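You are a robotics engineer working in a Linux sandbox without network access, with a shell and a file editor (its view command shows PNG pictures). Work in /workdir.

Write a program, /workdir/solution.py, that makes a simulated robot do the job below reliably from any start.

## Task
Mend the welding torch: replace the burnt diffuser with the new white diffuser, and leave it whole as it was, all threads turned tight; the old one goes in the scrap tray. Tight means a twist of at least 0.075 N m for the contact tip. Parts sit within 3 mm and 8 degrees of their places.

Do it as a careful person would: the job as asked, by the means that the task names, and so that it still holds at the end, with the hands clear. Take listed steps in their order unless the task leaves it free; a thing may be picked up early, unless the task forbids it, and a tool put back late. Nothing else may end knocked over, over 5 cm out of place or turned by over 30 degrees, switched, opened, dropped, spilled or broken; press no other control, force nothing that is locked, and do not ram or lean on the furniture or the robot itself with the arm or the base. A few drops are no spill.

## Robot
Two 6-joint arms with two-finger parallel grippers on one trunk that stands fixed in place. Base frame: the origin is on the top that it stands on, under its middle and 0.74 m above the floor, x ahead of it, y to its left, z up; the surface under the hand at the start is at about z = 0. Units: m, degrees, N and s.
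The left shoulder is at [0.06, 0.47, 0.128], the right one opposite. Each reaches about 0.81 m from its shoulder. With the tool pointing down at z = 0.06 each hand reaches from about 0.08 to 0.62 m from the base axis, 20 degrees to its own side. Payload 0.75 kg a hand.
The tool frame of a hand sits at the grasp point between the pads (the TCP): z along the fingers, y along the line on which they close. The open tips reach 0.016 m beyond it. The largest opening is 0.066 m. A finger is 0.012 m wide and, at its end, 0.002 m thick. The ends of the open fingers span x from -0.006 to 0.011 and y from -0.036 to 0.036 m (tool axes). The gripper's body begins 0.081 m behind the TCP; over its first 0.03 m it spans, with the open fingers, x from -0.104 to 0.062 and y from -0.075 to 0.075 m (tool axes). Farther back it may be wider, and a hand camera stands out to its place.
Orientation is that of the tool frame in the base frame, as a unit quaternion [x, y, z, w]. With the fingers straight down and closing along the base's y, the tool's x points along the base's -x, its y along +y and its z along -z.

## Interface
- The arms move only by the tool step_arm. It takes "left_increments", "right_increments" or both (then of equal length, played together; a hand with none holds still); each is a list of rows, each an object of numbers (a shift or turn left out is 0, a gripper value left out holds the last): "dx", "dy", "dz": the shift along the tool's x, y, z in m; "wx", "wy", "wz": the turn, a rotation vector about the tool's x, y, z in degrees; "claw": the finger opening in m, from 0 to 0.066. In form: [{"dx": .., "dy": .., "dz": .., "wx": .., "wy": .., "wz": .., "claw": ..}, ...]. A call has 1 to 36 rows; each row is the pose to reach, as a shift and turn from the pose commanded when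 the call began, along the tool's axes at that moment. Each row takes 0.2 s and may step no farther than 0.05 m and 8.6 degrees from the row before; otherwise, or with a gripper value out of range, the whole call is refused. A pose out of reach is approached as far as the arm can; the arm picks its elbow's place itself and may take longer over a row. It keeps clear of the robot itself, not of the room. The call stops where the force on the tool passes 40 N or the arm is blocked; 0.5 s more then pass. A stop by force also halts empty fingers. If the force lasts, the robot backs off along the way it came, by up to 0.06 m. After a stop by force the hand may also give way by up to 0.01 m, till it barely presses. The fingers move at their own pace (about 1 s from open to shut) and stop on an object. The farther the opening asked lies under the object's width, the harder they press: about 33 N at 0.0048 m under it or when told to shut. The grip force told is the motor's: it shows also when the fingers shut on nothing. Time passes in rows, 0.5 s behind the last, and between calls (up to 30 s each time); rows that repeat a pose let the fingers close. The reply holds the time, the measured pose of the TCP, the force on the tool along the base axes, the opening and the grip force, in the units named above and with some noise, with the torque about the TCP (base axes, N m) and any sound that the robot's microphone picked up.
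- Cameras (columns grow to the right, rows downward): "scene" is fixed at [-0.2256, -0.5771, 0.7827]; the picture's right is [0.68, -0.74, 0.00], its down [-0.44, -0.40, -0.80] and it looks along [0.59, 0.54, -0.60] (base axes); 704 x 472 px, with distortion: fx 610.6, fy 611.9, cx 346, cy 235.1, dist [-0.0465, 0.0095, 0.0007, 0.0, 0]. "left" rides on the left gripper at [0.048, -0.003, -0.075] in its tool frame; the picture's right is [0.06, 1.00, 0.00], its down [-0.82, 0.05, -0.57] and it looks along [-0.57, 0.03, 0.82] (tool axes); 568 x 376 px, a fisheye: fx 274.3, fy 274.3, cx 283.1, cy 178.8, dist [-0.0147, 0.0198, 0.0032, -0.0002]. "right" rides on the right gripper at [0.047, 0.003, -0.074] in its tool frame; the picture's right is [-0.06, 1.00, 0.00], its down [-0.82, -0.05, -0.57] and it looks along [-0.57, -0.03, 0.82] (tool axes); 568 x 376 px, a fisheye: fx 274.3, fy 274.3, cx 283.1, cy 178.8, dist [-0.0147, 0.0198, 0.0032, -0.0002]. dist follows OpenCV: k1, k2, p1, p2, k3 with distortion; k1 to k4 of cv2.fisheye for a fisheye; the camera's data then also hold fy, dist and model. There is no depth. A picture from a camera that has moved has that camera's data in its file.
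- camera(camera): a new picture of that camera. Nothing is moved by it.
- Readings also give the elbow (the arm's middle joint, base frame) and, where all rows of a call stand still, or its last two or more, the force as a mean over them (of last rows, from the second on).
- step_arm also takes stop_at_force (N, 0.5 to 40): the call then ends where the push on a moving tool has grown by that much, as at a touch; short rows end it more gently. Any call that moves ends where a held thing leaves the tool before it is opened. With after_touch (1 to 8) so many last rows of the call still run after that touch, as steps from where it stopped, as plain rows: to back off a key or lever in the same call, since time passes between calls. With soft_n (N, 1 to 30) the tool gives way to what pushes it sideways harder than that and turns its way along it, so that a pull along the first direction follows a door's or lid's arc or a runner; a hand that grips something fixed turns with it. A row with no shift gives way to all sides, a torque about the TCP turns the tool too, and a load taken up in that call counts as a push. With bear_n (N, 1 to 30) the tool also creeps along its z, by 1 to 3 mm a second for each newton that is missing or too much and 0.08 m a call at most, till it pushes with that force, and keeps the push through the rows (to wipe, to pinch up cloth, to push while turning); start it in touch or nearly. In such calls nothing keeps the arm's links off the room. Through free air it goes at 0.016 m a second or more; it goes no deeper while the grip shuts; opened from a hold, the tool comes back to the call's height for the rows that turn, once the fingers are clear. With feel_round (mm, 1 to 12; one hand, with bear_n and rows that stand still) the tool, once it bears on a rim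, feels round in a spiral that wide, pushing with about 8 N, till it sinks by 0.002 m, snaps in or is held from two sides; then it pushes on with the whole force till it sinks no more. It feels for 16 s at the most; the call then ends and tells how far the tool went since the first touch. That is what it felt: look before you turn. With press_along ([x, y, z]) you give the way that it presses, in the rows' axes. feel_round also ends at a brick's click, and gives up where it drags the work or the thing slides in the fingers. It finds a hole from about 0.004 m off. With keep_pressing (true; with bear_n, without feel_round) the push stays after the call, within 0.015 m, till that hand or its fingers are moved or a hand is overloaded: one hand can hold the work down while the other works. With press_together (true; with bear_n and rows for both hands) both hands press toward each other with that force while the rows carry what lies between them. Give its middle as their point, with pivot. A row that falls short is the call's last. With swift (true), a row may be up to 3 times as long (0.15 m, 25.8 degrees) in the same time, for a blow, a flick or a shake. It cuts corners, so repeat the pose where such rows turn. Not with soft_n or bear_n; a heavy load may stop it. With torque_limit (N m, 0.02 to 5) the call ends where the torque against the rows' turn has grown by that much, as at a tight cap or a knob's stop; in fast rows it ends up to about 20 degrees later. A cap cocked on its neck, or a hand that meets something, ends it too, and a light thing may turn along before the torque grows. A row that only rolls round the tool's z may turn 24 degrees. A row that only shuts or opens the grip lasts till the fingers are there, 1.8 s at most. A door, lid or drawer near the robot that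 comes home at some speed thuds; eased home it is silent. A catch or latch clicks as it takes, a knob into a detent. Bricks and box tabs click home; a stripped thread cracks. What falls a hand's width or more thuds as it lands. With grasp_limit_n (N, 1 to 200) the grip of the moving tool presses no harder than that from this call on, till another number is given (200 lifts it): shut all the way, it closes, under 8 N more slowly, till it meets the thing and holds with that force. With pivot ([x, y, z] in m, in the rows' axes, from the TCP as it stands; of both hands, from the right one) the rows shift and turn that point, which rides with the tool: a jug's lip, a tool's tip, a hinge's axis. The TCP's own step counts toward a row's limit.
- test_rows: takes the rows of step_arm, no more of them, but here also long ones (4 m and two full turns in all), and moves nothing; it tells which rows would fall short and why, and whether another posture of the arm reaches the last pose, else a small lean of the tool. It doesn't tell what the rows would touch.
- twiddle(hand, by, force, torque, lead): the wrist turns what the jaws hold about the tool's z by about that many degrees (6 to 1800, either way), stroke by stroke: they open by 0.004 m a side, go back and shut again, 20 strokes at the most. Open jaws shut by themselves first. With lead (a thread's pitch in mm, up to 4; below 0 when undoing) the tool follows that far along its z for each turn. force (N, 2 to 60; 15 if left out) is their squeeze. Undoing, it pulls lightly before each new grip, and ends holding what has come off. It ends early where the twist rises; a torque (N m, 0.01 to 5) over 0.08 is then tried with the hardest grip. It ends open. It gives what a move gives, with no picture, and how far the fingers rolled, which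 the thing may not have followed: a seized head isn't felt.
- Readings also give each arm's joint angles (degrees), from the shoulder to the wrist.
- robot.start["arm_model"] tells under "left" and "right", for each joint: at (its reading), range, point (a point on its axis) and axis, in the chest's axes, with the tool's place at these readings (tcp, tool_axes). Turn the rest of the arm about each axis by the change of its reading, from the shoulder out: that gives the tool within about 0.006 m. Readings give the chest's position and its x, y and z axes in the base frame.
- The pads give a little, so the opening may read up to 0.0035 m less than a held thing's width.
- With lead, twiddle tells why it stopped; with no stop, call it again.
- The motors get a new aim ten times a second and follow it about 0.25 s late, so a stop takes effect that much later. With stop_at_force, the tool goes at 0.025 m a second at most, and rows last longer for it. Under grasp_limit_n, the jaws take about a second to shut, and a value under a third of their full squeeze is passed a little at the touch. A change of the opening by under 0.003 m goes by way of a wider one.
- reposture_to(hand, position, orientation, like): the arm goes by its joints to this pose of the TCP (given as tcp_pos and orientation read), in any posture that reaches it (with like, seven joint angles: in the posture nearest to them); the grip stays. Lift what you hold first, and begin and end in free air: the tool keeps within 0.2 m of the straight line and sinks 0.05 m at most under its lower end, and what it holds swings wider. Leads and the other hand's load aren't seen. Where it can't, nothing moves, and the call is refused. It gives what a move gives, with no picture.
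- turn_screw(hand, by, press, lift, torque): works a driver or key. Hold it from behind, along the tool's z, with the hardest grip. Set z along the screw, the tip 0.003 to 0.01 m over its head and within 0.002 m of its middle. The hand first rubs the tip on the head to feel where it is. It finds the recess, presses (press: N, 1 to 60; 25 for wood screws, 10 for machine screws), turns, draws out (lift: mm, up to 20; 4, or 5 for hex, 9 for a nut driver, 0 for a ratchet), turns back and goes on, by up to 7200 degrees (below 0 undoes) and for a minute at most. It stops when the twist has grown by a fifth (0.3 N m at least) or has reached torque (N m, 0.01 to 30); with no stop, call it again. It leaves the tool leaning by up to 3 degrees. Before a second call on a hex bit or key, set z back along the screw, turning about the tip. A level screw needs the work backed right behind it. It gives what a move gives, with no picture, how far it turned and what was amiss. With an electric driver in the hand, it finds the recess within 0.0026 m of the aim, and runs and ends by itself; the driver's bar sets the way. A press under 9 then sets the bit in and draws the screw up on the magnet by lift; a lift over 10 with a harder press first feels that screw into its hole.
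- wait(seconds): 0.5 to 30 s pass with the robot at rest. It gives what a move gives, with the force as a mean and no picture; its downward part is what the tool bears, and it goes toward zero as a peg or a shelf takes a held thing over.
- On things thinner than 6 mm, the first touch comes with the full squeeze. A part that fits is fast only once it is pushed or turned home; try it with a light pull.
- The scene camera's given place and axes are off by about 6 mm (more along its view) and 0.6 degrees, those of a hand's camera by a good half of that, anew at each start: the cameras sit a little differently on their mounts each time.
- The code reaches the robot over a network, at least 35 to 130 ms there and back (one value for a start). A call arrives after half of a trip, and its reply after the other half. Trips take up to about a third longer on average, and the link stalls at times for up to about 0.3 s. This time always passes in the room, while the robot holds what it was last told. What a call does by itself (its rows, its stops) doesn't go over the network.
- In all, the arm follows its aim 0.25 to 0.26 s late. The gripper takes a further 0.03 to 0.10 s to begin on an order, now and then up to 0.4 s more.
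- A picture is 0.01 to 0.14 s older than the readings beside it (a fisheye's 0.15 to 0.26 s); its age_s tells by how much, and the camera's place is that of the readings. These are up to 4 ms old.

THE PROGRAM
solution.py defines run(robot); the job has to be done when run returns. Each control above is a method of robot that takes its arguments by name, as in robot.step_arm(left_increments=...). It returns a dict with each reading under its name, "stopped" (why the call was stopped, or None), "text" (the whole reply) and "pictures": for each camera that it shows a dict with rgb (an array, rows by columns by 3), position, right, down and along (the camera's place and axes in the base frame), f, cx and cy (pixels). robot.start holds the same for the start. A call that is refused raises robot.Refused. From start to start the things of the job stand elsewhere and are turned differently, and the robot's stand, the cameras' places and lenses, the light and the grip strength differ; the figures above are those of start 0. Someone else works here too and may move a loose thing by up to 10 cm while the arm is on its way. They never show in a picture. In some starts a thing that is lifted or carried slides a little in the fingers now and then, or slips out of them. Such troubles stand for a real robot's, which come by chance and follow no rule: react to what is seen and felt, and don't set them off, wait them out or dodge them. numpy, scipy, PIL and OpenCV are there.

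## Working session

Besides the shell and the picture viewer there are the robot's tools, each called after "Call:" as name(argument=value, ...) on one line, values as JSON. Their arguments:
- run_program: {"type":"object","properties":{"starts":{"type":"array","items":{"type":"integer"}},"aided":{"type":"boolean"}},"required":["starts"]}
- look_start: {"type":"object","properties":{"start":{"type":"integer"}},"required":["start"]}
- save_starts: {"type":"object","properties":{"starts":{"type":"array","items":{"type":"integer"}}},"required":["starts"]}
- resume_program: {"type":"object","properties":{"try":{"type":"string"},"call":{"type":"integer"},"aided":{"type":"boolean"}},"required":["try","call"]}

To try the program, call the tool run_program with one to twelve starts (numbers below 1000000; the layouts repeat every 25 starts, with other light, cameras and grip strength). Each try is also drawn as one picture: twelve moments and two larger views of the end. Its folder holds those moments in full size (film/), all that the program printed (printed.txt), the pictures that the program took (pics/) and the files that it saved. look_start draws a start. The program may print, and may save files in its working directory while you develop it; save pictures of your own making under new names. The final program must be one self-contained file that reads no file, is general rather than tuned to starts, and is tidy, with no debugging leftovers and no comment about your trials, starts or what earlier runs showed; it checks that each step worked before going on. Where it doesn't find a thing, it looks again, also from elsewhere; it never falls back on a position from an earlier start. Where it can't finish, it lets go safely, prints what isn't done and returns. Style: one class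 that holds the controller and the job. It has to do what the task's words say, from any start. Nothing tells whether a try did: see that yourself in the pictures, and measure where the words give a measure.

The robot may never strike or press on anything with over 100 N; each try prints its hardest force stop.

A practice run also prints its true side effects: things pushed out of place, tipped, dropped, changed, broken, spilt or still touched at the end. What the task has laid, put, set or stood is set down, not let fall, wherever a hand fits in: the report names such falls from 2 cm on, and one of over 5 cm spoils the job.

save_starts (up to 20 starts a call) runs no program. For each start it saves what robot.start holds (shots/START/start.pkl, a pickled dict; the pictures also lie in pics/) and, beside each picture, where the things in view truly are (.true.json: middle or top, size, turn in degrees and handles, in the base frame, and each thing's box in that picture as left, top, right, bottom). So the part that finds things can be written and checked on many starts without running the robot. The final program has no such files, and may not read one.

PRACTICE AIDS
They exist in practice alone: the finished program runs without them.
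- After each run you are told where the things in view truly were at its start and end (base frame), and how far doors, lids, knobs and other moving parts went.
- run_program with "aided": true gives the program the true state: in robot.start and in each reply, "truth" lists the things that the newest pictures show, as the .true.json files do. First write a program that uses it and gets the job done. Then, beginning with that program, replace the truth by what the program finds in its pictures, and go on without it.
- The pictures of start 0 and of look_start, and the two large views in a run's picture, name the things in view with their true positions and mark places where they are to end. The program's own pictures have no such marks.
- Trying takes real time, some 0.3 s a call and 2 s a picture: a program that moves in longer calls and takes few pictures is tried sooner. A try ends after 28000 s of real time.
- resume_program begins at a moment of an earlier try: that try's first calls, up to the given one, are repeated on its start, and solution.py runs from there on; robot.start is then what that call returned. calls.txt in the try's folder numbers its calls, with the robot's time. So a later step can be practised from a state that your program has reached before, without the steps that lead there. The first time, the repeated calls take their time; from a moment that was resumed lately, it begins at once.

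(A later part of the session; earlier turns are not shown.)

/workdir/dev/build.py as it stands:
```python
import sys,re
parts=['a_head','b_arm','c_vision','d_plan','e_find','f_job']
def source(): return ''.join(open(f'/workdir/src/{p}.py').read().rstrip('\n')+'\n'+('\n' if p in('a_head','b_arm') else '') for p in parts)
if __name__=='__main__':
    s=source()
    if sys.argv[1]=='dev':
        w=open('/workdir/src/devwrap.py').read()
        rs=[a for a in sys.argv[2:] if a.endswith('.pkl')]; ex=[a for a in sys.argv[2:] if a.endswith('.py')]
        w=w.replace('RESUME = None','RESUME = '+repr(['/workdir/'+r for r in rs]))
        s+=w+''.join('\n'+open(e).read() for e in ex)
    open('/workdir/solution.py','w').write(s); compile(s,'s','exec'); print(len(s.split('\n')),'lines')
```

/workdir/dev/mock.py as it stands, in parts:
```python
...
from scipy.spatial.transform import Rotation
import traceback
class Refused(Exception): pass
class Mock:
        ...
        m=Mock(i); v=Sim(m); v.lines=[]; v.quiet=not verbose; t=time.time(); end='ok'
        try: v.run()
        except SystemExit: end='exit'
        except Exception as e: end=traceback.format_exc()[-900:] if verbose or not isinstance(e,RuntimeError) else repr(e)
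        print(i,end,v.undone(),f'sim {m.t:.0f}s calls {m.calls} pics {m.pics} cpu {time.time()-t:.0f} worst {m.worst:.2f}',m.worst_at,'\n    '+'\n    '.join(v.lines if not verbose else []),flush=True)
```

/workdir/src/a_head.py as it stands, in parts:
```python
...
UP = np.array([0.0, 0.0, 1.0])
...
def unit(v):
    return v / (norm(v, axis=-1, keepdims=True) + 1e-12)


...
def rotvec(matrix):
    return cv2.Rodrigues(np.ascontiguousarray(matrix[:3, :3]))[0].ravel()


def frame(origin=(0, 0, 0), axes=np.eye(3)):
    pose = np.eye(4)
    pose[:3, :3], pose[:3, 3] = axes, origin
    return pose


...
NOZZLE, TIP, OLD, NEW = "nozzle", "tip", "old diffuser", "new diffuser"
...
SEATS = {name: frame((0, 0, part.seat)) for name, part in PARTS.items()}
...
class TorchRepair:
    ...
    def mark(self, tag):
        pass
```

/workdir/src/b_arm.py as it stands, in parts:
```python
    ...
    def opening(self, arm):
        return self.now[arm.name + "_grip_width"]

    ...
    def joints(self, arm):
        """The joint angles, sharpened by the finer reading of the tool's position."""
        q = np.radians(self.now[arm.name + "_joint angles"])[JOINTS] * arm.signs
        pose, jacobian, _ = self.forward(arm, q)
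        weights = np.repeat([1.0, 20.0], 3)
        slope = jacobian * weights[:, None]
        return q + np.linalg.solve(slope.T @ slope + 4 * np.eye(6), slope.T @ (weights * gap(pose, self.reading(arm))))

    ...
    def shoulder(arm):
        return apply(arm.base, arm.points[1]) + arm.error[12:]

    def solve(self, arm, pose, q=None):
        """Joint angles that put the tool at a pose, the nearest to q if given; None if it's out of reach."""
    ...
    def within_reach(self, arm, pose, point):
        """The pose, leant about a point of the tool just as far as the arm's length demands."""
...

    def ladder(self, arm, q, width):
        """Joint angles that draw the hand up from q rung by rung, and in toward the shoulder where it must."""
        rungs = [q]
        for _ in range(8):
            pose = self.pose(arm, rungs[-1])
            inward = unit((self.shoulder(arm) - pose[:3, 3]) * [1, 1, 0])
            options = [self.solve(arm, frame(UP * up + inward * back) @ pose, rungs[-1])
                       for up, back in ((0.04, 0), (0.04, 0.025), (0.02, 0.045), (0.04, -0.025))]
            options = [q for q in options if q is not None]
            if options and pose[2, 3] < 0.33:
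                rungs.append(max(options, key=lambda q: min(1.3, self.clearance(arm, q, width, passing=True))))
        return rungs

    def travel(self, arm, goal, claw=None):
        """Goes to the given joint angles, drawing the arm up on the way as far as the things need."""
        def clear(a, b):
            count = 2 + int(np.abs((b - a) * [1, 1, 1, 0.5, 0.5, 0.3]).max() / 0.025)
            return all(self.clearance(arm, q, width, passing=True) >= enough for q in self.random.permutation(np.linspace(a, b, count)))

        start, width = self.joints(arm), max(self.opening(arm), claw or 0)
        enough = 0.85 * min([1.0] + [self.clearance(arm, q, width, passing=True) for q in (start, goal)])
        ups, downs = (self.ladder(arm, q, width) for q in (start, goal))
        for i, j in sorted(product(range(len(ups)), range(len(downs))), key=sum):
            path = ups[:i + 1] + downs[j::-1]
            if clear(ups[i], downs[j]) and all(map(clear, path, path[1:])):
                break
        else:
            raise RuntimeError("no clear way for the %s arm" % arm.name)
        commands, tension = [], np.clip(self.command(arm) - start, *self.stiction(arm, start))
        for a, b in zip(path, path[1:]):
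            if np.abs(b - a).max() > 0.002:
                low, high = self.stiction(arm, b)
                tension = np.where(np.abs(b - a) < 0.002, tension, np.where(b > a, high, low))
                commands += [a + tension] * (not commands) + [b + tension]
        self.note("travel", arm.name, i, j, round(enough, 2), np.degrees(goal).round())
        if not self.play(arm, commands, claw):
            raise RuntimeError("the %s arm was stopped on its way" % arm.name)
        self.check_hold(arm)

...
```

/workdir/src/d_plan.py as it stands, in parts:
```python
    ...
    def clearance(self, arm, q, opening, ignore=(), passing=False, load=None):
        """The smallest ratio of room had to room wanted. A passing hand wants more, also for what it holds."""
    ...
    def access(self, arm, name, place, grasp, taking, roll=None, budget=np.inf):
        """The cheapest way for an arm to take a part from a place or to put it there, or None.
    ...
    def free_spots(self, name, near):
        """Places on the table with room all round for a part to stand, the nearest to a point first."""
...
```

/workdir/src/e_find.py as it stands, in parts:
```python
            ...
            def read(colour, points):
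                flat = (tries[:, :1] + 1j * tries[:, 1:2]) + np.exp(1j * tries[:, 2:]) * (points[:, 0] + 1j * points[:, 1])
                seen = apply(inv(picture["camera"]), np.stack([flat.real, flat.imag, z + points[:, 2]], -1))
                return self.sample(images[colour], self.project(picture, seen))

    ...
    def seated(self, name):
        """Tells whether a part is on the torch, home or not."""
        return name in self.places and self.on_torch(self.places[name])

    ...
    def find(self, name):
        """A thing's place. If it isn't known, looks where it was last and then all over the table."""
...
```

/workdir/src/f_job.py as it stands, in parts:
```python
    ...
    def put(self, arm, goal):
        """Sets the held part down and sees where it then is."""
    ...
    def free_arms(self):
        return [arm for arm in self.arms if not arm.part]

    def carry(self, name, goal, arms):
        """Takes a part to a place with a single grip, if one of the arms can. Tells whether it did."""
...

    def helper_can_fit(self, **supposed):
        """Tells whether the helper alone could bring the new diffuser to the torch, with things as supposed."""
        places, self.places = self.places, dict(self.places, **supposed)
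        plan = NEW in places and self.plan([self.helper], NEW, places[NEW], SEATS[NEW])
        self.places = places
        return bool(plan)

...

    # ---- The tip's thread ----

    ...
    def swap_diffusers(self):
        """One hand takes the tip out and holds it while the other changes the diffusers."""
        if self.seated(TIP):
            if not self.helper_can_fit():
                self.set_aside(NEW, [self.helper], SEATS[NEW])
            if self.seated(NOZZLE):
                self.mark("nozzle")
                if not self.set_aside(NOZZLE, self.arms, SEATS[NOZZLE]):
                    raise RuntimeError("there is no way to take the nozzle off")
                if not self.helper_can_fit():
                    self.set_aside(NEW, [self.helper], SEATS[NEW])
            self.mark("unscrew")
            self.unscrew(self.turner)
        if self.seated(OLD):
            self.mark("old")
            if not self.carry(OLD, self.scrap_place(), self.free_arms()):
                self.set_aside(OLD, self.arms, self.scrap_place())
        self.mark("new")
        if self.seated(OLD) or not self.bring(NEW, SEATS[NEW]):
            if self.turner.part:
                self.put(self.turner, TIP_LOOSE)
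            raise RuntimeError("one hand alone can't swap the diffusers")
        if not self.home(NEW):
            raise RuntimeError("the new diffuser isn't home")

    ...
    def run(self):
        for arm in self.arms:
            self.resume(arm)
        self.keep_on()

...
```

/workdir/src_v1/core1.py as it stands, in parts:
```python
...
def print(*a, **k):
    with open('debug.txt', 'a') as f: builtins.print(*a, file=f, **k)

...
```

```bash
cd /workdir; python3 - <<'EOF'
b=open('/workdir/src/b_arm.py').read()
i=b.index("    def ladder(");j=b.index("        commands, tension = [], np.clip")
b=b[:i]+'''    def ladder(self, arm, q, width):
        """Joint angles that draw the hand up from q rung by rung, and aside or inward where it must."""
        rungs = [q]
        while len(rungs) < 9 and self.pose(arm, rungs[-1])[2, 3] < 0.33:
            pose, best = self.pose(arm, rungs[-1]), (-np.inf, None)
            inward = unit((self.shoulder(arm) - pose[:3, 3]) * [1, 1, 0])
            for step in ((40, 0, 0), (40, 25, 0), (20, 45, 0), (40, -25, 0), (40, 10, 25), (40, 10, -25)):
                shift = frame(np.array(step) / 1000 @ [UP, inward, np.cross(UP, inward)])
                q = self.solve(arm, self.within_reach(arm, shift @ pose, (0, 0, 0)), rungs[-1]) if best[0] < 1.3 else None
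                if q is not None:
                    room = min(self.clearance(arm, at, width, passing=True) for at in (q, (q + rungs[-1]) / 2))
                    best = max(best, (room, q), key=lambda option: option[0])
            if best[1] is None:
                break
            rungs.append(best[1])
        return rungs

    def travel(self, arm, goal, claw=None):
        """Goes to the given joint angles, drawing the arm up on the way as far as the things need."""
        def clear(a, b):
            count = 2 + int(np.abs((b - a) * [1, 1, 1, 0.5, 0.5, 0.3]).max() / 0.025)
            between = self.random.permutation(np.linspace(a, b, count))
            return all(self.clearance(arm, q, width, passing=True) >= share * enough for q in between)

        start, width = self.joints(arm), max(self.opening(arm), claw or 0)
        enough = min([1.0] + [self.clearance(arm, q, width, passing=True) for q in (start, goal)])
        ups, downs = (self.ladder(arm, q, width) for q in (start, goal))
        for share, (i, j) in product((0.85, 0.5), sorted(product(range(len(ups)), range(len(downs))), key=sum)):
            path = ups[:i + 1] + downs[j::-1]
            if clear(ups[i], downs[j]) and all(map(clear, path, path[1:])):
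                break
        else:
            raise RuntimeError("no clear way for the %s arm" % arm.name)
'''+b[j:]
b=b.replace("round(enough, 2), np.degrees(goal)","share, round(enough, 2), np.degrees(goal)")
b=b.replace("share * enough for q in between","enough - (1 - share) * abs(enough) for q in between")
open('/workdir/src/b_arm.py','w').write(b)

f=open('/workdir/src/f_job.py').read()
i=f.index("    def helper_can_fit(");j=f.index("    # ---- The tip's thread")
f=f[:i]+'''    def fitting_cost(self, **supposed):
        """What it would cost the helper to bring the new diffuser to the torch, with things as supposed."""
        places, self.places = self.places, dict(self.places, **supposed)
        plan = NEW in places and not self.seated(NEW) and self.plan([self.helper], NEW, places[NEW], SEATS[NEW])
        self.places = places
        return plan.cost if plan else np.inf

    def set_aside(self, name, takers, goal, budget=np.inf):
        """Stands a part on a free spot from which one of the takers can bring it to the goal, if both ways
        together cost less than the budget. Tells whether it did."""
        holder = next((arm for arm in self.arms if arm.part == name), None)
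        source = self.pose(holder) if holder else self.find(name)
        taking = holder or self.plan(self.free_arms(), name, source)
        if not taking or not holder and taking.cost > budget:
            return False
        options, fitting = [], np.inf if name == NEW else self.fitting_cost()
        for spot in self.free_spots(name, (source[:3, 3] + goal[:3, 3]) / 2)[:60]:
            there = (self.access(holder, name, spot, holder.grasp, False) if holder
                     else self.plan(self.free_arms(), name, source, spot))
            back = there and self.plan(takers, name, spot, goal)
            if back and (fitting == np.inf or self.fitting_cost(**{name: spot}) < fitting + 0.3):
                options.append((there.cost + back.cost + 0.05 * len(options), spot))
                if len(options) > min(2 * min(cost for cost, _ in options), 4):
                    break
        cost, spot = min(options, key=lambda option: option[0], default=(np.inf, None))
        if cost >= budget:
            return False
        if holder:
            self.put(holder, spot)
        return bool(holder) or self.carry(name, spot, self.free_arms())

    def ease(self, name, goal, arms):
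        """Moves a part to a free spot if its way to the goal is barred for the arms, or much easier from there."""
        plan = self.plan(arms, name, self.find(name), goal)
        if not plan or plan.cost > 1.2:
            self.set_aside(name, arms, goal, plan.cost - 0.4 if plan else np.inf)

    def bring(self, name, goal):
        """Takes a part to a place with the free hands, if need be by way of another. Tells whether it did."""
        self.ease(name, goal, self.free_arms())
        return self.carry(name, goal, self.free_arms())

'''+f[j:]
f=f.replace('''            if not self.helper_can_fit():
                self.set_aside(NEW, [self.helper], SEATS[NEW])
            if self.seated(NOZZLE):''','''            if self.seated(NOZZLE):''')
f=f.replace('''                if not self.helper_can_fit():
                    self.set_aside(NEW, [self.helper], SEATS[NEW])
''','''            self.ease(NEW, SEATS[NEW], [self.helper])
''')
open('/workdir/src/f_job.py','w').write(f)
m=open('/workdir/dev/mock.py').read()
m=m.replace("""'\\n    '+'\\n    '.join(v.lines if not verbose else [])""","""'|',';'.join(dict.fromkeys(re.sub(r'carry (...)\\w*( diffuser)? (.)\\w* (\\S+ \\S+) .*',r'\\1 \\3 \\4',l) for l in v.lines if not verbose))""").replace("import traceback","import traceback,re,io,contextlib")
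m=m.replace("        try: v.run()\n","        try:\n            with contextlib.redirect_stdout(sys.stdout if verbose else io.StringIO()): v.run()\n")
m=m.replace(",m.worst_at,",",m.worst_at[2] if m.worst<1 else '',")
open('/workdir/dev/mock.py','w').write(m)
EOF
cat > dev/mockall.sh <<'EOF'
cd /workdir
OMP_NUM_THREADS=1 timeout 570 python3 dev/mock.py 0 1 2 3 4 5 6 7 8 9 10 11 > /tmp/m1.txt 2>&1 &  OMP_NUM_THREADS=1 timeout 570 python3 dev/mock.py 12 13 14 15 16 17 18 19 20 21 22 23 24 > /tmp/m2.txt 2>&1; wait; cat /tmp/m1.txt /tmp/m2.txt | cut -c1-230
EOF
bash dev/mockall.sh
```

```text
0 ok  sim 482s calls 309 pics 29 cpu 36 worst 0.95 [ 0.049 -0.039  0.052] | noz l 0 0.0;new l 15 1.74;old r 42 1.14;new r -38 1.09
1 ok  sim 499s calls 328 pics 26 cpu 10 worst 1.07  | noz l 0 0.03;old r 15 0.31;new r 15 0.9
2 ok the new diffuser isn't on; the tip isn't tightened; the nozzle isn't back on sim 822s calls 613 pics 62 cpu 40 worst 1.41  | noz l 0 0.05;old r 42 1.15;trouble one hand alone can't swap the diffusers
3 ok  sim 432s calls 270 pics 26 cpu 12 worst 1.17  | noz l 15 0.26;old r 25 0.68;new r -33 1.1
4 ok  sim 578s calls 388 pics 29 cpu 23 worst 0.41 [-0.009  0.072  0.016] | noz l 0 0.01;new l 57 4.82;old r 33 0.95;new r 42 0.72
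5 ok  sim 619s calls 432 pics 29 cpu 15 worst 1.36  | noz r 15 0.26;old l 42 0.78;new l 25 0.63;old r 0 0.03
6 ok  sim 461s calls 298 pics 29 cpu 12 worst 1.14  | noz l 0 0.0;new l 0 0.0;old r 25 0.69;new r 42 0.76
7 ok  sim 535s calls 352 pics 26 cpu 14 worst 1.30  | noz l 15 0.26;old l 42 0.96;new l 0 0.02
8 ok  sim 512s calls 333 pics 26 cpu 21 worst 0.46 [0.072 0.002 0.02 ] | noz l 0 0.01;old r 15 0.35;new r -33 3.48
9 ok  sim 437s calls 277 pics 26 cpu 13 worst 1.37  | noz l 15 0.26;old r 0 0.02;new r 33 0.67
10 ok  sim 540s calls 363 pics 29 cpu 15 worst 1.12  | noz l 0 0.01;new l 0 0.01;old r 15 0.31;new r 42 1.85
11 ok  sim 454s calls 289 pics 26 cpu 10 worst 1.06  | noz l 0 0.01;old r 15 0.39;new r 15 0.28
12 ok  sim 635s calls 442 pics 29 cpu 13 worst 1.23  | noz l 0 0.02;new l 0 0.02;old r 33 0.94;new r 33 0.68
13 ok  sim 432s calls 274 pics 26 cpu 12 worst 1.18  | noz l 15 0.26;old r 0 0.01;new r 15 0.43
14 ok  sim 434s calls 280 pics 26 cpu 15 worst 0.85 [-0.003 -0.099  0.031] | noz l 0 0.06;old r 25 0.74;new r 25 1.79
15 ok  sim 436s calls 277 pics 26 cpu 9 worst 1.36  | noz l 0 0.01;old r 15 0.36;new r 25 0.43
16 ok  sim 539s calls 353 pics 26 cpu 12 worst 0.85 [-0.05  -0.234  0.025] | noz l 15 0.26;old l 50 1.94;new l 0 0.04
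17 ok  sim 554s calls 379 pics 29 cpu 13 worst 1.11  | noz l 0 0.03;new l 0 0.11;old r 33 0.96;new r 33 0.72
18 ok  sim 478s calls 306 pics 29 cpu 23 worst 1.29  | noz l 15 0.26;new l -25 1.37;old r 0 0.06;new r 15 0.28
19 ok  sim 464s calls 298 pics 29 cpu 13 worst 1.25  | noz l 15 0.26;new l 0 0.06;old r 25 0.69;new r 33 0.56
20 ok  sim 623s calls 432 pics 29 cpu 16 worst 1.20  | noz l 0 0.01;new l 0 0.01;old r 15 0.3;new r 33 0.57
21 ok  sim 461s calls 298 pics 29 cpu 11 worst 1.10  | noz l 0 0.04;new l 0 0.04;old r 25 0.71;new r 42 0.78
22 ok  sim 471s calls 307 pics 29 cpu 22 worst 1.03  | noz l 0 0.01;new l 0 0.67;old r 33 0.96;new r 33 0.59
23 ok  sim 570s calls 390 pics 29 cpu 15 worst 1.13  | noz l 0 0.05;new l 0 0.29;old r 25 0.71;new r 25 0.44
24 ok  sim 461s calls 296 pics 29 cpu 16 worst 1.22  | noz l 15 0.26;new l 0 0.02;old r 25 0.69;new r 42 0.76
```

```bash
cd /workdir; python3 - <<'EOF'
f=open('/workdir/src/f_job.py').read()
f=f.replace('''            if self.seated(NOZZLE):
                self.mark("nozzle")''','''            if self.seated(NOZZLE):
                self.ease(NEW, SEATS[NEW], [self.helper])
                self.mark("nozzle")''')
open('/workdir/src/f_job.py','w').write(f)
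EOF
python3 dev/build.py dev
cat > /tmp/d2.py <<'EOF'
src=open('/workdir/dev/mock.py').read().split("if __name__")[0]; exec(src)
for i in range(25):
    m=Mock(i); v=m.v; v.places.pop(NOZZLE); P=v.places[NEW]; L=v.places['leaflet']
    d=(inv(L)@P)[:2,3]; t=inv(L)[:2,3]
    out=[]
    for a in v.arms:
        p=v.plan([a],NEW,P); out.append((p.lean,round(p.cost,2)) if p else None)
    if min(o[1] if o else 9 for o in out)>0.25: print(i,(P[:3,3]*1e3).round(),'in leaflet frame',(d*1e3).round(),'torch',(t*1e3).round(),'leaflet yaw',np.degrees(rotvec(L)[2]).round(),'torch at',-v.arms[0].base[:2,3],out)
EOF
OMP_NUM_THREADS=1 python3 /tmp/d2.py
```

```text
1499 lines
0 [ 44. -24.   8.] in leaflet frame [-64.  51.] torch [-109.   74.] leaflet yaw -2.0 torch at [0.31 0.15] [(15, np.float64(1.73)), None]
1 [-57.  39.   0.] in leaflet frame [-184.   45.] torch [-119.   22.] leaflet yaw -15.0 torch at [0.31 0.05] [(-15, np.float64(0.54)), (-25, np.float64(0.66))]
2 [ 25. -13.   8.] in leaflet frame [-90. -74.] torch [-115.  -62.] leaflet yaw -1.0 torch at [0.31 0.15] [None, None]
3 [-35. -10.   8.] in leaflet frame [-97.  76.] torch [-60.  79.] leaflet yaw 11.0 torch at [0.36 0.05] [(-33, np.float64(0.81)), (-33, np.float64(0.79))]
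4 [-7. 51. 10.] in leaflet frame [-138.    7.] torch [-128.  -44.] leaflet yaw -4.0 torch at [0.36 0.1 ] [(57, np.float64(3.6)), None]
8 [72.  8.  0.] in leaflet frame [ -45. -107.] torch [-118. -111.] leaflet yaw 3.0 torch at [0.26 0.05] [(0, np.float64(1.01)), (-33, np.float64(3.2))]
14 [ -3. -97.   8.] in leaflet frame [ -69. -121.] torch [-71. -24.] leaflet yaw -3.0 torch at [0.26 0.1 ] [(-15, np.float64(2.5)), (25, np.float64(1.78))]
18 [21. 50.  0.] in leaflet frame [-162.   11.] torch [-184.  -39.] leaflet yaw 0.0 torch at [0.26 0.  ] [(-25, np.float64(1.06)), None]
22 [-95. 155.   0.] in leaflet frame [-264.   63.] torch [-158.  -85.] leaflet yaw -4.0 torch at [0.26 0.15] [(0, np.float64(0.66)), None]
23 [62. 54.  0.] in leaflet frame [-77.  53.] torch [-146.    8.] leaflet yaw 8.0 torch at [0.26 0.1 ] [(0, np.float64(0.27)), (57, np.float64(3.39))]
```

Call:
run_program(starts=[3,13,7,11,12,1], aided=true)

```text
start 3: the program ran to its end; ended at 1314 s after 1023 calls; force stops 0; side effects: none; picture: runs/022_start3/film.png
truly, at the start (base frame, m): white diffuser middle [0.325, 0.04, 0.02], turned -46.0 degrees; contact tip middle [0.36, 0.05, 0.163], turned -90.0 degrees; gas nozzle middle [0.36, 0.05, 0.145], turned -90.0 degrees; torch scrap top [0.31, -0.19, 0.004], turned -90.0 degrees; scrap tray middle [0.31, -0.19, 0.015], turned -90.0 degrees; torch leaflet middle [0.529, 0.002, 0.133], turned -79.0 degrees
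truly, at the end (base frame, m): white diffuser middle [0.36, 0.05, 0.137], turned 91.0 degrees; contact tip middle [0.418, 0.015, 0.008], turned 2.0 degrees; gas nozzle middle [0.19, 0.131, 0.042], turned -113.0 degrees; burnt diffuser middle [0.31, -0.189, 0.016], turned -102.0 degrees; torch scrap top [0.31, -0.19, 0.004], turned -90.0 degrees; scrap tray middle [0.31, -0.19, 0.015], turned -90.0 degrees
Trouble: the new diffuser can't be reached
Trouble: one hand alone can't swap the diffusers
Trouble: the new diffuser isn't home
Trouble: the tip doesn't go on
Trouble: the tip doesn't go on
Trouble: the tip doesn't go on
Trouble: the tip doesn't go on
Trouble: the tip doesn't go on
Trouble: the fingers missed the tip
Trouble: the fingers missed the tip
Trouble: the fingers missed the tip
Trouble: the fingers missed the tip
Not done: the tip isn't tightened; the nozzle isn't back on

start 13: the program ran to its end; ended at 1365 s after 1028 calls; force stops 0; side effects: none; picture: runs/022_start13/film.png
truly, at the start (base frame, m): white diffuser middle [0.349, 0.047, 0.012], turned -129.0 degrees; contact tip middle [0.26, 0.0, 0.163], turned -90.0 degrees; gas nozzle middle [0.26, 0.0, 0.145], turned -90.0 degrees; torch scrap top [0.21, -0.24, 0.004], turned -90.0 degrees; scrap tray middle [0.21, -0.24, 0.015], turned -90.0 degrees; torch leaflet middle [0.506, 0.097, 0.133], turned -90.0 degrees
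truly, at the end (base frame, m): gas nozzle middle [0.26, 0.0, 0.145], turned -95.0 degrees; burnt diffuser middle [0.21, -0.239, 0.016], turned 4.0 degrees; torch scrap top [0.21, -0.24, 0.004], turned -90.0 degrees; scrap tray middle [0.21, -0.24, 0.015], turned -90.0 degrees
Trouble: the old diffuser couldn't be lined up with its place
Trouble: the new diffuser isn't home
Trouble: the new diffuser isn't home
Trouble: the new diffuser isn't home
Trouble: the new diffuser isn't home
Trouble: the new diffuser isn't home
Trouble: the new diffuser isn't home
Trouble: the new diffuser isn't home
Trouble: the new diffuser isn't home
The torch is mended.

start 7: the program ran to its end; ended at 1462 s after 1013 calls; force stops 0; side effects: none; picture: runs/022_start7/film.png
truly, at the start (base frame, m): white diffuser middle [0.283, 0.08, 0.012], turned 94.0 degrees; contact tip middle [0.26, 0.0, 0.163], turned -90.0 degrees; gas nozzle middle [0.26, 0.0, 0.145], turned -90.0 degrees; torch scrap top [0.21, -0.24, 0.004], turned -90.0 degrees; torch leaflet middle [0.48, -0.098, 0.133], turned -97.0 degrees; scrap tray middle [0.21, -0.24, 0.015], turned -90.0 degrees
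truly, at the end (base frame, m): gas nozzle middle [0.26, 0.0, 0.145], turned -97.0 degrees; burnt diffuser middle [0.214, -0.238, 0.016], turned -36.0 degrees; torch scrap top [0.214, -0.239, 0.004], turned -91.0 degrees; scrap tray middle [0.214, -0.239, 0.015], turned -91.0 degrees
Trouble: the old diffuser couldn't be lined up with its place
Trouble: the new diffuser isn't home
Trouble: the new diffuser isn't home
Trouble: the new diffuser isn't home
Trouble: the new diffuser isn't home
Trouble: the new diffuser isn't home
Trouble: the tip doesn't go on
Trouble: the tip doesn't go on
Trouble: the tip's thread didn't take
Trouble: not done yet: the nozzle isn't back on
Trouble: not done yet: the nozzle isn't back on
Trouble: not done yet: the nozzle isn't back on
Not done: the nozzle isn't back on

start 11: the program ran to its end; ended at 654 s after 426 calls; force stops 0; side effects: none; picture: runs/022_start11/film.png
truly, at the start (base frame, m): white diffuser middle [0.132, 0.126, 0.012], turned -156.0 degrees; contact tip middle [0.21, 0.05, 0.163], turned -90.0 degrees; gas nozzle middle [0.21, 0.05, 0.145], turned -90.0 degrees; torch scrap top [0.16, -0.19, 0.004], turned -90.0 degrees; torch leaflet middle [0.385, -0.041, 0.133], turned -94.0 degrees; scrap tray middle [0.16, -0.19, 0.015], turned -90.0 degrees
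truly, at the end (base frame, m): contact tip middle [0.21, 0.05, 0.163], turned 123.0 degrees; gas nozzle middle [0.21, 0.05, 0.145], turned -90.0 degrees; burnt diffuser middle [0.161, -0.189, 0.016], turned -88.0 degrees; torch scrap top [0.16, -0.19, 0.004], turned -90.0 degrees; scrap tray middle [0.16, -0.19, 0.015], turned -90.0 degrees
Trouble: the old diffuser couldn't be lined up with its place
The torch is mended.

start 12: the program ran to its end; ended at 1253 s after 965 calls; force stops 0; side effects: none; picture: runs/022_start12/film.png
truly, at the start (base frame, m): white diffuser middle [0.438, 0.155, 0.012], turned -164.0 degrees; gas nozzle middle [0.36, 0.1, 0.145], turned -90.0 degrees; torch scrap top [0.31, -0.14, 0.004], turned -90.0 degrees; torch leaflet middle [0.635, 0.038, 0.133], turned -95.0 degrees
truly, at the end (base frame, m): white diffuser middle [0.36, 0.101, 0.137], turned -172.0 degrees; contact tip middle [0.36, 0.1, 0.168], turned -151.0 degrees; gas nozzle middle [0.234, 0.078, 0.042], turned -102.0 degrees; burnt diffuser middle [0.178, -0.123, 0.012], turned -128.0 degrees; torch scrap top [0.31, -0.14, 0.004], turned -90.0 degrees
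Trouble: the old diffuser couldn't be lined up with its place
Trouble: the new diffuser can't be reached
Trouble: the new diffuser is no longer where it was
Trouble: the new diffuser isn't home
Trouble: one hand alone can't swap the diffusers
Trouble: one hand alone can't swap the diffusers
Trouble: the left arm was stopped
Trouble: the tip slipped out of the fingers
Trouble: the tip doesn't go on
Trouble: the tip doesn't go on
Trouble: the tip doesn't go on
Trouble: the tip doesn't go on
Trouble: the tip doesn't go on
Not done: the new diffuser isn't on; the tip isn't tightened; the nozzle isn't back on; the old diffuser isn't in the tray

start 1: the program ran to its end; ended at 837 s after 589 calls; force stops 0; side effects: none; picture: runs/022_start1/film.png
truly, at the start (base frame, m): white diffuser middle [0.253, 0.089, 0.012], turned -171.0 degrees; contact tip middle [0.31, 0.05, 0.163], turned -90.0 degrees; gas nozzle middle [0.31, 0.05, 0.145], turned -90.0 degrees; torch scrap top [0.26, -0.19, 0.004], turned -90.0 degrees; scrap tray middle [0.26, -0.19, 0.015], turned -90.0 degrees; torch leaflet middle [0.512, -0.027, 0.133], turned -105.0 degrees
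truly, at the end (base frame, m): contact tip middle [0.31, 0.05, 0.163], turned 134.0 degrees; gas nozzle middle [0.31, 0.05, 0.145], turned -76.0 degrees; burnt diffuser middle [0.261, -0.189, 0.016], turned -101.0 degrees; torch scrap top [0.26, -0.19, 0.004], turned -90.0 degrees; scrap tray middle [0.26, -0.19, 0.015], turned -90.0 degrees
Trouble: the new diffuser isn't home
The torch is mended.
```

```bash
cd /workdir; cat > dev/lg.sh <<'EOF'
# usage: lg.sh run from_call to_call [exclude regex]
awk -v a=$2 -v b=$3 '{c=substr($1,2)+0; if ($1 ~ /^\[/ && c>=a && c<=b) print}' /workdir/runs/$1/debug.txt | grep -v "${4:-zzzz}" | sed 's/np.float64//g; s/array//g; s/  */ /g; s/^\[\([0-9]*\) [0-9]*s\]/\1/' | cut -c1-${W:-150}
EOF
grep "MARK\|trouble" runs/022_start11/debug.txt | cut -c1-100; bash dev/lg.sh 022_start11 255 430 "settle\|search\|refine\|travel\|locate"
```

```text
[23 49s] MARK surveyed call 23 cpu 6
[23 49s] MARK nozzle call 23 cpu 6
[74 116s] MARK unscrew call 74 cpu 10
[142 214s] MARK old call 142 cpu 11
[183 287s] trouble the old diffuser couldn't be lined up with its place
[206 317s] MARK new call 206 cpu 30
[250 375s] MARK screw call 250 cpu 36
[321 514s] MARK close call 321 cpu 40
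[393 602s] MARK scrap call 393 cpu 47
257 feed [-10. -10.9 25.4] [ 0.1 -0.1] [2.22, -6.43, 3.32]
258 feed [-10. -12.3 13.1] [-0.7 -0.4] [2.96, -6.85, 2.77]
259 feed [-10. -12.3 0.8] [ 0.3 -0.4] [2.72, -7.0, 2.31]
261 LOOK 29 left True tcp [ -0.4 0.4 188.3] err [ 1.3 0.6 -1. 2.9 -2.8 2.2]
261 TRUE tip [ -1. 0. 178.] tilt 1 yaw 150.0 | mine-true (([ 0.4, 0.3, -0.2]), 0.5)
263 feed [-2.5 -2.7 8.4] [ 0.1 -0.1] [2.8, -6.29, 2.96]
264 feed [-2.5 -1.1 7.3] [0.1 0.3] [2.24, -5.84, 2.73]
265 feed [-2.5 -1.9 5.4] [0.3 0.2] [2.0, -5.61, 2.77]
266 feed [-2.5 -2.4 3. ] [-0.3 -0.2] [1.51, -5.0, 4.83]
267 feed [-2.5 0. 3. ] [-0.3 -0.1] [2.34, -5.65, 10.34]
268 wind 120 False 5.3 0.03
269 feed [4. 0.1 7.7] [-0.2 1.1] [0.05, 0.85, -18.32]
275 grip tip 0.0141
277 wind 240 False -112.9 0.054
282 grip tip 0.0141
284 wind 240 False -112.1 0.05
289 grip tip 0.0141
291 wind 240 False -111.5 0.036
296 grip tip 0.0141
298 wind 240 False -111.0 0.033
304 grip tip 0.0141
306 wind 240 False -110.5 0.031
311 grip tip 0.0141
313 TEXT step_arm stopped in row 8 (left hand): the torque grew by the amount asked; the commanded pose is now the measured one ['stopped in row 8 (le
314 wind 240 True -22.5 0.114
315 creep 153.1 0.354
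318 feed [15. 11.4 33.6] [ 0.5 -1.4] [-1.39, 3.11, -3.89]
319 feed [15. 17.4 16.2] [ 0.2 -0.5] [-1.43, 3.48, -4.21]
320 feed [15. 13.2 3. ] [ 0.3 -1.2] [-1.42, 2.91, -4.35]
321 feed [3. 2.6 0.4] [-0.8 -0.1] [-1.26, 3.42, -4.57]
321 MARK close call 321 cpu 40
321 carry nozzle left 0 0.03 [ 0. 0. 103.]
324 LOOK 30 left True tcp [-105.9 -92.6 113.3] err [ 1.7 0.6 -1. 2.9 -2.6 2.5]
324 spotted nozzle 0.85 [-103.6 -95. 0.1] [-0. -0. 1.]
327 feed [-12. -12.7 47.7] [-0.6 -0.6] [0.72, -8.59, 1.55]
328 feed [-12. -10. 37.7] [0.2 0.4] [-0.46, 2.99, 1.13]
329 feed [-12. -12.9 24.8] [ 0.5 -1.1] [0.12, -2.35, 2.86]
330 feed [-12. -12.4 12.5] [0.1 0.2] [-0.48, 1.38, 2.18]
331 feed [-12. -12.9 -0.5] [-0.6 -1.2] [0.36, -2.7, 3.03]
333 grip nozzle 0.026
334 feed [10. 8.8 31.2] [ 0.3 -1.9] [-0.91, 6.31, -3.78]
335 feed [10. 9.2 22. ] [ 0. -0.7] [0.7, -8.75, -3.43]
336 feed [10. 9.4 12.5] [ 0.2 -0.8] [1.11, -9.23, -2.81]
337 feed [10. 9.9 2.6] [ 0.2 -1.3] [-0.54, 6.31, -4.3]
338 feed [2.6 1.7 0.9] [ 0.1 -1.6] [-1.08, 6.92, -4.34]
341 LOOK 31 left True tcp [ 3.5 -3.4 247.4] err [ 1.9 1. -1.2 2.7 -2.9 2.8]
341 TRUE nozzle [ 3. -2. 238.] tilt 0 yaw -91.0 | mine-true (([-0.2, 0.5, 0.4]), 0.3)
343 feed [-10. -9.8 32.8] [ 1. -0.5] [4.25, -11.48, 3.42]
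344 feed [-10. -13.3 19.5] [ 0.3 -0. ] [2.5, -6.96, 2.61]
345 feed [-10. -11. 8.5] [-0.5 0.5] [2.29, -6.4, 2.03]
346 feed [ -8.5 -10.3 -1.8] [-0.6 0.1] [2.09, -6.53, 2.0]
348 LOOK 32 left True tcp [ 1.5 -1.6 203. ] err [ 1.8 0.9 -1.1 2.7 -2.9 2.8]
348 TRUE nozzle [ 1. 0. 194.] tilt 0 yaw -92.0 | mine-true (([-0.2, 0.3, 0.1]), 0.2)
354 feed [-2.5 -2.6 8.5] [-0. -0.4] [2.3, -5.53, 2.35]
355 feed [-2.5 -1.1 7.4] [-0.6 0.3] [2.32, -5.43, 2.3]
356 feed [-2.5 -2. 5.4] [0.4 0.6] [1.85, -5.31, 2.13]
357 feed [-2.5 -5.6 -0.2] [ 0.4 -0.6] [2.83, -7.04, 2.15]
358 feed [-4. -4.8 40.5] [ 0.1 -0.1] [1.99, -6.53, 2.05]
359 feed [-4. -3.7 36.8] [-0.1 -0.3] [2.12, -6.71, 2.31]
360 feed [-4. -4.2 32.6] [-0.4 -0.5] [1.95, -5.78, 1.7]
361 feed [-4. -4. 28.6] [-0.4 -0. ] [1.91, -6.7, 2.14]
362 feed [-4. -2.9 25.7] [0.3 0.3] [1.83, -6.04, 3.23]
363 feed [-4. -4.2 21.5] [ 0.5 -0. ] [1.78, -6.69, 2.72]
364 feed [-4. -1.8 19.7] [0.2 0.3] [1.61, -5.81, 6.41]
365 feed [-4. -4.3 15.4] [0.3 0.4] [1.63, -6.43, 4.73]
366 feed [-4. -2.3 13.1] [0.2 0.2] [1.93, -8.06, 9.42]
367 feed [-4. 0.1 13.1] [0.3 0.2] [-1.87, 2.16, 6.07]
368 feed [-4. -0.1 13. ] [0.1 0.2] [-2.98, 5.41, 7.54]
369 feed [-4. -0.9 12.1] [0.2 0.4] [-2.7, 6.08, 11.26]
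370 TEXT step_arm None ['heard: snap']
370 feed [-4. -5.4 6.7] [0.1 0.3] [-3.8, 8.56, 9.62]
371 feed [-4. 0.1 6.8] [0.1 0.3] [-3.08, 7.63, 14.68]
372 feed [-4. 0. 6.8] [0.1 0.3] [-4.75, 9.48, 15.57]
373 feed [-4. -0. 6.8] [0.2 0.2] [-5.69, 13.58, 16.82]
374 feed [-4. -0.3 6.4] [0.2 0.4] [0.89, -4.66, 11.19]
375 feed [-4. -0.1 6.4] [0. 0.5] [1.17, -6.97, 11.25]
376 feed [-4. 0.2 6.6] [0.1 0.6] [1.42, -7.64, 16.11]
377 feed [-4. 0.1 6.7] [0. 0.7] [-2.55, 3.36, 9.77]
378 feed [-4. 0.1 6.8] [0.1 0.6] [-3.83, 6.54, 11.33]
379 feed [-4. -0.1 6.7] [0.2 0.4] [-5.22, 9.58, 14.29]
380 feed [-4. -0. 6.7] [0.3 0.1] [-6.01, 12.71, 16.28]
381 feed [-4. -0.2 6.5] [0.1 0.2] [-4.43, 8.62, 21.93]
382 feed [-4. -0.9 5.6] [-0.1 0.6] [-2.97, 6.6, 24.05]
383 feed [-4. -2.2 3.4] [-0.4 1.4] [-1.94, 5.69, 24.51]
384 feed [-3.4 -0.8 2.6] [-0.4 1.3] [0.61, -1.0, 25.87]
387 feed [15. 13.4 46.6] [ 0.6 -0.8] [-1.38, 3.84, -3.45]
388 feed [15. 14.7 31.9] [-0.1 -1.1] [0.26, 0.38, -4.61]
389 feed [15. 14.3 17.6] [-0.2 -0.4] [-1.16, 3.19, -3.8]
390 feed [15. 16.1 1.5] [0.5 0.4] [-1.0, 3.27, -4.03]
391 feed [ 1.5 1.9 -0.4] [-0.3 -0.6] [-1.07, 4.19, -4.57]
393 LOOK 33 left True tcp [ 1.2 -2.2 210.8] err [ 1.8 0.9 -1.1 2.7 -2.9 2.8]
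393 TRUE new diffuser [ 0. 0. 137.] tilt 0 yaw -170.0 | mine-true (([-0.3, -0.7, 2.4]), 0.1)
393 TRUE nozzle [ 0. 0. 145.] tilt 0 yaw -90.0 | mine-true None
393 spotted nozzle 0.84 [ -0.1 -0. 103.6] [-0. -0. 1.]
393 MARK scrap call 393 cpu 47
393 carry old diffuser right 0 0.03 [ -52. -242. 4.]
397 LOOK 34 right False tcp [ -20.2 -352.4 56. ] err [ 3.4 -0.3 -0.1 -3. 0.7 0.6]
397 spotted old diffuser 0.71 [ -24.1 -354.8 0.1] [-0. 0. 1.]
399 feed [-12. -10.7 22.4] [-1.8 -1.5] [0.6, 0.44, 3.53]
400 feed [-12. -12.2 10.3] [ 0.3 -0.7] [0.06, 0.81, 3.91]
401 feed [-10.3 -10.1 0.2] [-0.4 -0.3] [0.09, 1.41, 3.96]
402 grip old diffuser 0.0172
403 feed [10. 11. 29.] [-1. -0.8] [1.17, 3.17, -3.82]
404 feed [10. 11.9 17.2] [0.4 0.2] [0.03, 0.4, -5.76]
405 feed [10. 11.3 5.8] [-0.2 0.1] [-0.33, 1.06, -5.65]
406 feed [ 5.8 7.4 -1.5] [-1.3 -0.5] [0.09, 0.42, -5.48]
409 LOOK 35 right True tcp [ -50.9 -240.7 61.9] err [ 3.4 -0.4 0.1 -3. 0.6 0.6]
409 TRUE old diffuser [ -51. -241. 52.] tilt 0 yaw -88.0 | mine-true (([-0.7, -2. , -0.4]), 0.1)
409 spotted tray 0.79 [ -51.1 -243.2 0. ] [-0. -0. 1.]
412 feed [-12. -11. 16.1] [-1.3 -1.2] [-0.03, 1.18, 3.49]
413 feed [-12. -11.6 4.5] [-0.5 0.6] [-0.35, 1.17, 3.17]
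414 feed [-4.5 -6.1 -1.6] [-0.2 2. ] [-1.57, -5.04, 1.36]
415 feed [-3. -2.1 10.4] [-1. -0.4] [-0.96, -4.53, 1.45]
416 feed [-3. -3. 7.4] [-0.2 -1.8] [-1.54, -5.3, 1.82]
417 feed [-3. -0.1 7.3] [-1.2 -2.8] [-1.05, 3.95, 9.31]
418 feed [-3. 0.2 7.5] [-1.3 -2.9] [-0.6, 5.01, 11.25]
421 feed [15. 15.6 17.9] [-1.6 -0.6] [-0.68, -0.03, -5.19]
422 feed [15. 15.6 2.4] [-0.9 0.3] [0.45, -0.26, -4.83]
423 feed [ 2.4 2.7 -0.3] [-0.6 0.3] [0.57, -0.27, -5.33]
425 LOOK 36 right True tcp [ -48.1 -239. 60.7] err [ 3.4 -0.4 0.1 -3. 0.6 0.6]
425 TRUE old diffuser [ -49. -239. 16.] tilt 0 yaw -88.0 | mine-true None
425 spotted old diffuser 0.68 [ -50. -240.8 4. ] [-0. -0. 1.]
426 END cpu 54
```

```bash
cd /workdir; for s in 1 13 7; do echo == $s; grep "wind\|creep\|torque grew\|TRUE tip\|snap" runs/022_start$s/debug.txt | tail -22 | sed 's/array//g; s/  */ /g' | cut -c1-110 | grep -v "wind 240 False"; done
```

```text
== 1
[222 331s] TRUE tip [-79. 461. 251.] tilt 1 yaw 95.0 | mine-true (([-2.2, 2.2, 2.6]), 0.7)
[235 347s] TRUE tip [-80. 461. 251.] tilt 1 yaw 95.0 | mine-true (([-1.2, 2.2, 2.7]), 0.7)
[377 526s] TRUE tip [ -1. 0. 211.] tilt 1 yaw 149.0 | mine-true (([-0.8, -1.6, 1.2]), 0.3)
[385 536s] TRUE tip [ 1. 1. 175.] tilt 0 yaw 149.0 | mine-true (([-1.4, -1.6, 1.4]), 0.4)
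[398 557s] wind 120 False -0.9 0.014
[446 653s] TEXT step_arm stopped in row 20 (left hand): the torque grew by the amount asked; the commanded pos
[447 659s] wind 240 True 10.3 0.001
[448 660s] creep 114.2 0.158
[449 661s] creep 116.6 0.156
[450 662s] creep 119.0 0.156
[451 662s] creep 121.4 0.156
[452 663s] creep 124.4 0.037
[453 664s] creep 126.8 0.057
[454 664s] TEXT step_arm stopped in row 5 (left hand): the torque grew by the amount asked; the commanded pose
[455 666s] wind 113 True -18.6 -0.037
[456 667s] creep 142.0 0.396
[514 740s] TEXT step_arm None ['heard: snap']
== 13
[216 354s] TRUE tip [ -11. -495. 253.] tilt 1 yaw -28.0 | mine-true (([ 0.1, -1.2, 1.4]), 0.6)
[229 368s] TRUE tip [ -12. -495. 253.] tilt 1 yaw -28.0 | mine-true (([ 0.4, -1. , 1.2]), 0.6)
[251 401s] TRUE tip [ -13. -495. 253.] tilt 1 yaw -28.0 | mine-true (([ 0.6, -0.9, 1.9]), 0.9)
[261 413s] TRUE tip [ -13. -495. 254.] tilt 1 yaw -28.0 | mine-true (([ 0.5, -0.9, 1. ]), 1.0)
[799 1024s] TRUE tip [ 3. 2. 210.] tilt 1 yaw 150.0 | mine-true (([ 0.8, -0.1, 0.3]), 0.2)
[807 1033s] TRUE tip [ -1. -1. 176.] tilt 1 yaw 150.0 | mine-true (([ 1.1, 0.3, -0.3]), 0.8)
[821 1054s] wind 120 False -6.7 0.007
[870 1153s] TEXT step_arm stopped in row 19 (right hand): the torque grew by the amount asked; the commanded p
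[871 1159s] wind 240 True 7.6 -0.031
[872 1160s] creep 110.1 0.136
[873 1161s] creep 112.7 0.132
[874 1161s] creep 114.9 0.154
[875 1162s] creep 117.3 0.145
[876 1163s] creep 120.0 0.165
[877 1164s] creep 122.4 0.174
[878 1164s] creep 124.3 0.262
[935 1231s] TEXT step_arm None ['heard: snap']
== 7
[657 927s] TRUE tip [ 0. -1. 215.] tilt 0 yaw 150.0 | mine-true (([1.4, 0.4, 3.2]), 0.3)
[665 936s] TRUE tip [ -1. -1. 174.] tilt 0 yaw 150.0 | mine-true (([0.7, 0.5, 3.5]), 0.3)
[676 950s] TRUE tip [ -1. -1. 173.] tilt 0 yaw 150.0 | mine-true (([1.1, 0.5, 4.2]), 0.6)
[683 958s] TRUE tip [ -1. 0. 172.] tilt 0 yaw 150.0 | mine-true (([-3. , 0.8, 1.9]), 12.0)
[693 971s] TRUE tip [ 2. 0. 178.] tilt 11 yaw 149.0 | mine-true (([-2.7, 0.3, 0.7]), 0.7)
[704 985s] TRUE tip [ 4. -1. 176.] tilt 12 yaw 150.0 | mine-true (([-3.1, 0.7, 1.2]), 0.6)
[714 997s] TRUE tip [ 3. 0. 180.] tilt 11 yaw 150.0 | mine-true (([-2.8, 0.4, 0.8]), 0.5)
[732 1020s] TRUE tip [ 0. -4. 211.] tilt 9 yaw 89.0 | mine-true (([-1. , 3.9, 1.4]), 4.3)
[737 1026s] TRUE tip [ 1. -4. 177.] tilt 12 yaw 90.0 | mine-true (([-0.2, 0.6, -0.1]), 12.7)
[765 1065s] wind 120 False -6.2 0.02
[777 1081s] TRUE tip [ 0. -1. 215.] tilt 0 yaw 90.0 | mine-true (([-0. , 0.5, -0.4]), 0.2)
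[783 1088s] TRUE tip [ 0. 0. 178.] tilt 0 yaw 90.0 | mine-true (([-0. , 0.5, -0.1]), 0.1)
[793 1107s] wind 120 False -5.9 0.051
[843 1218s] TEXT step_arm stopped in row 15 (right hand): the torque grew by the amount asked; the commanded p
[844 1222s] wind 240 True -79.3 0.0
[845 1223s] creep 197.1 0.36
[904 1304s] TEXT step_arm None ['heard: snap']
```

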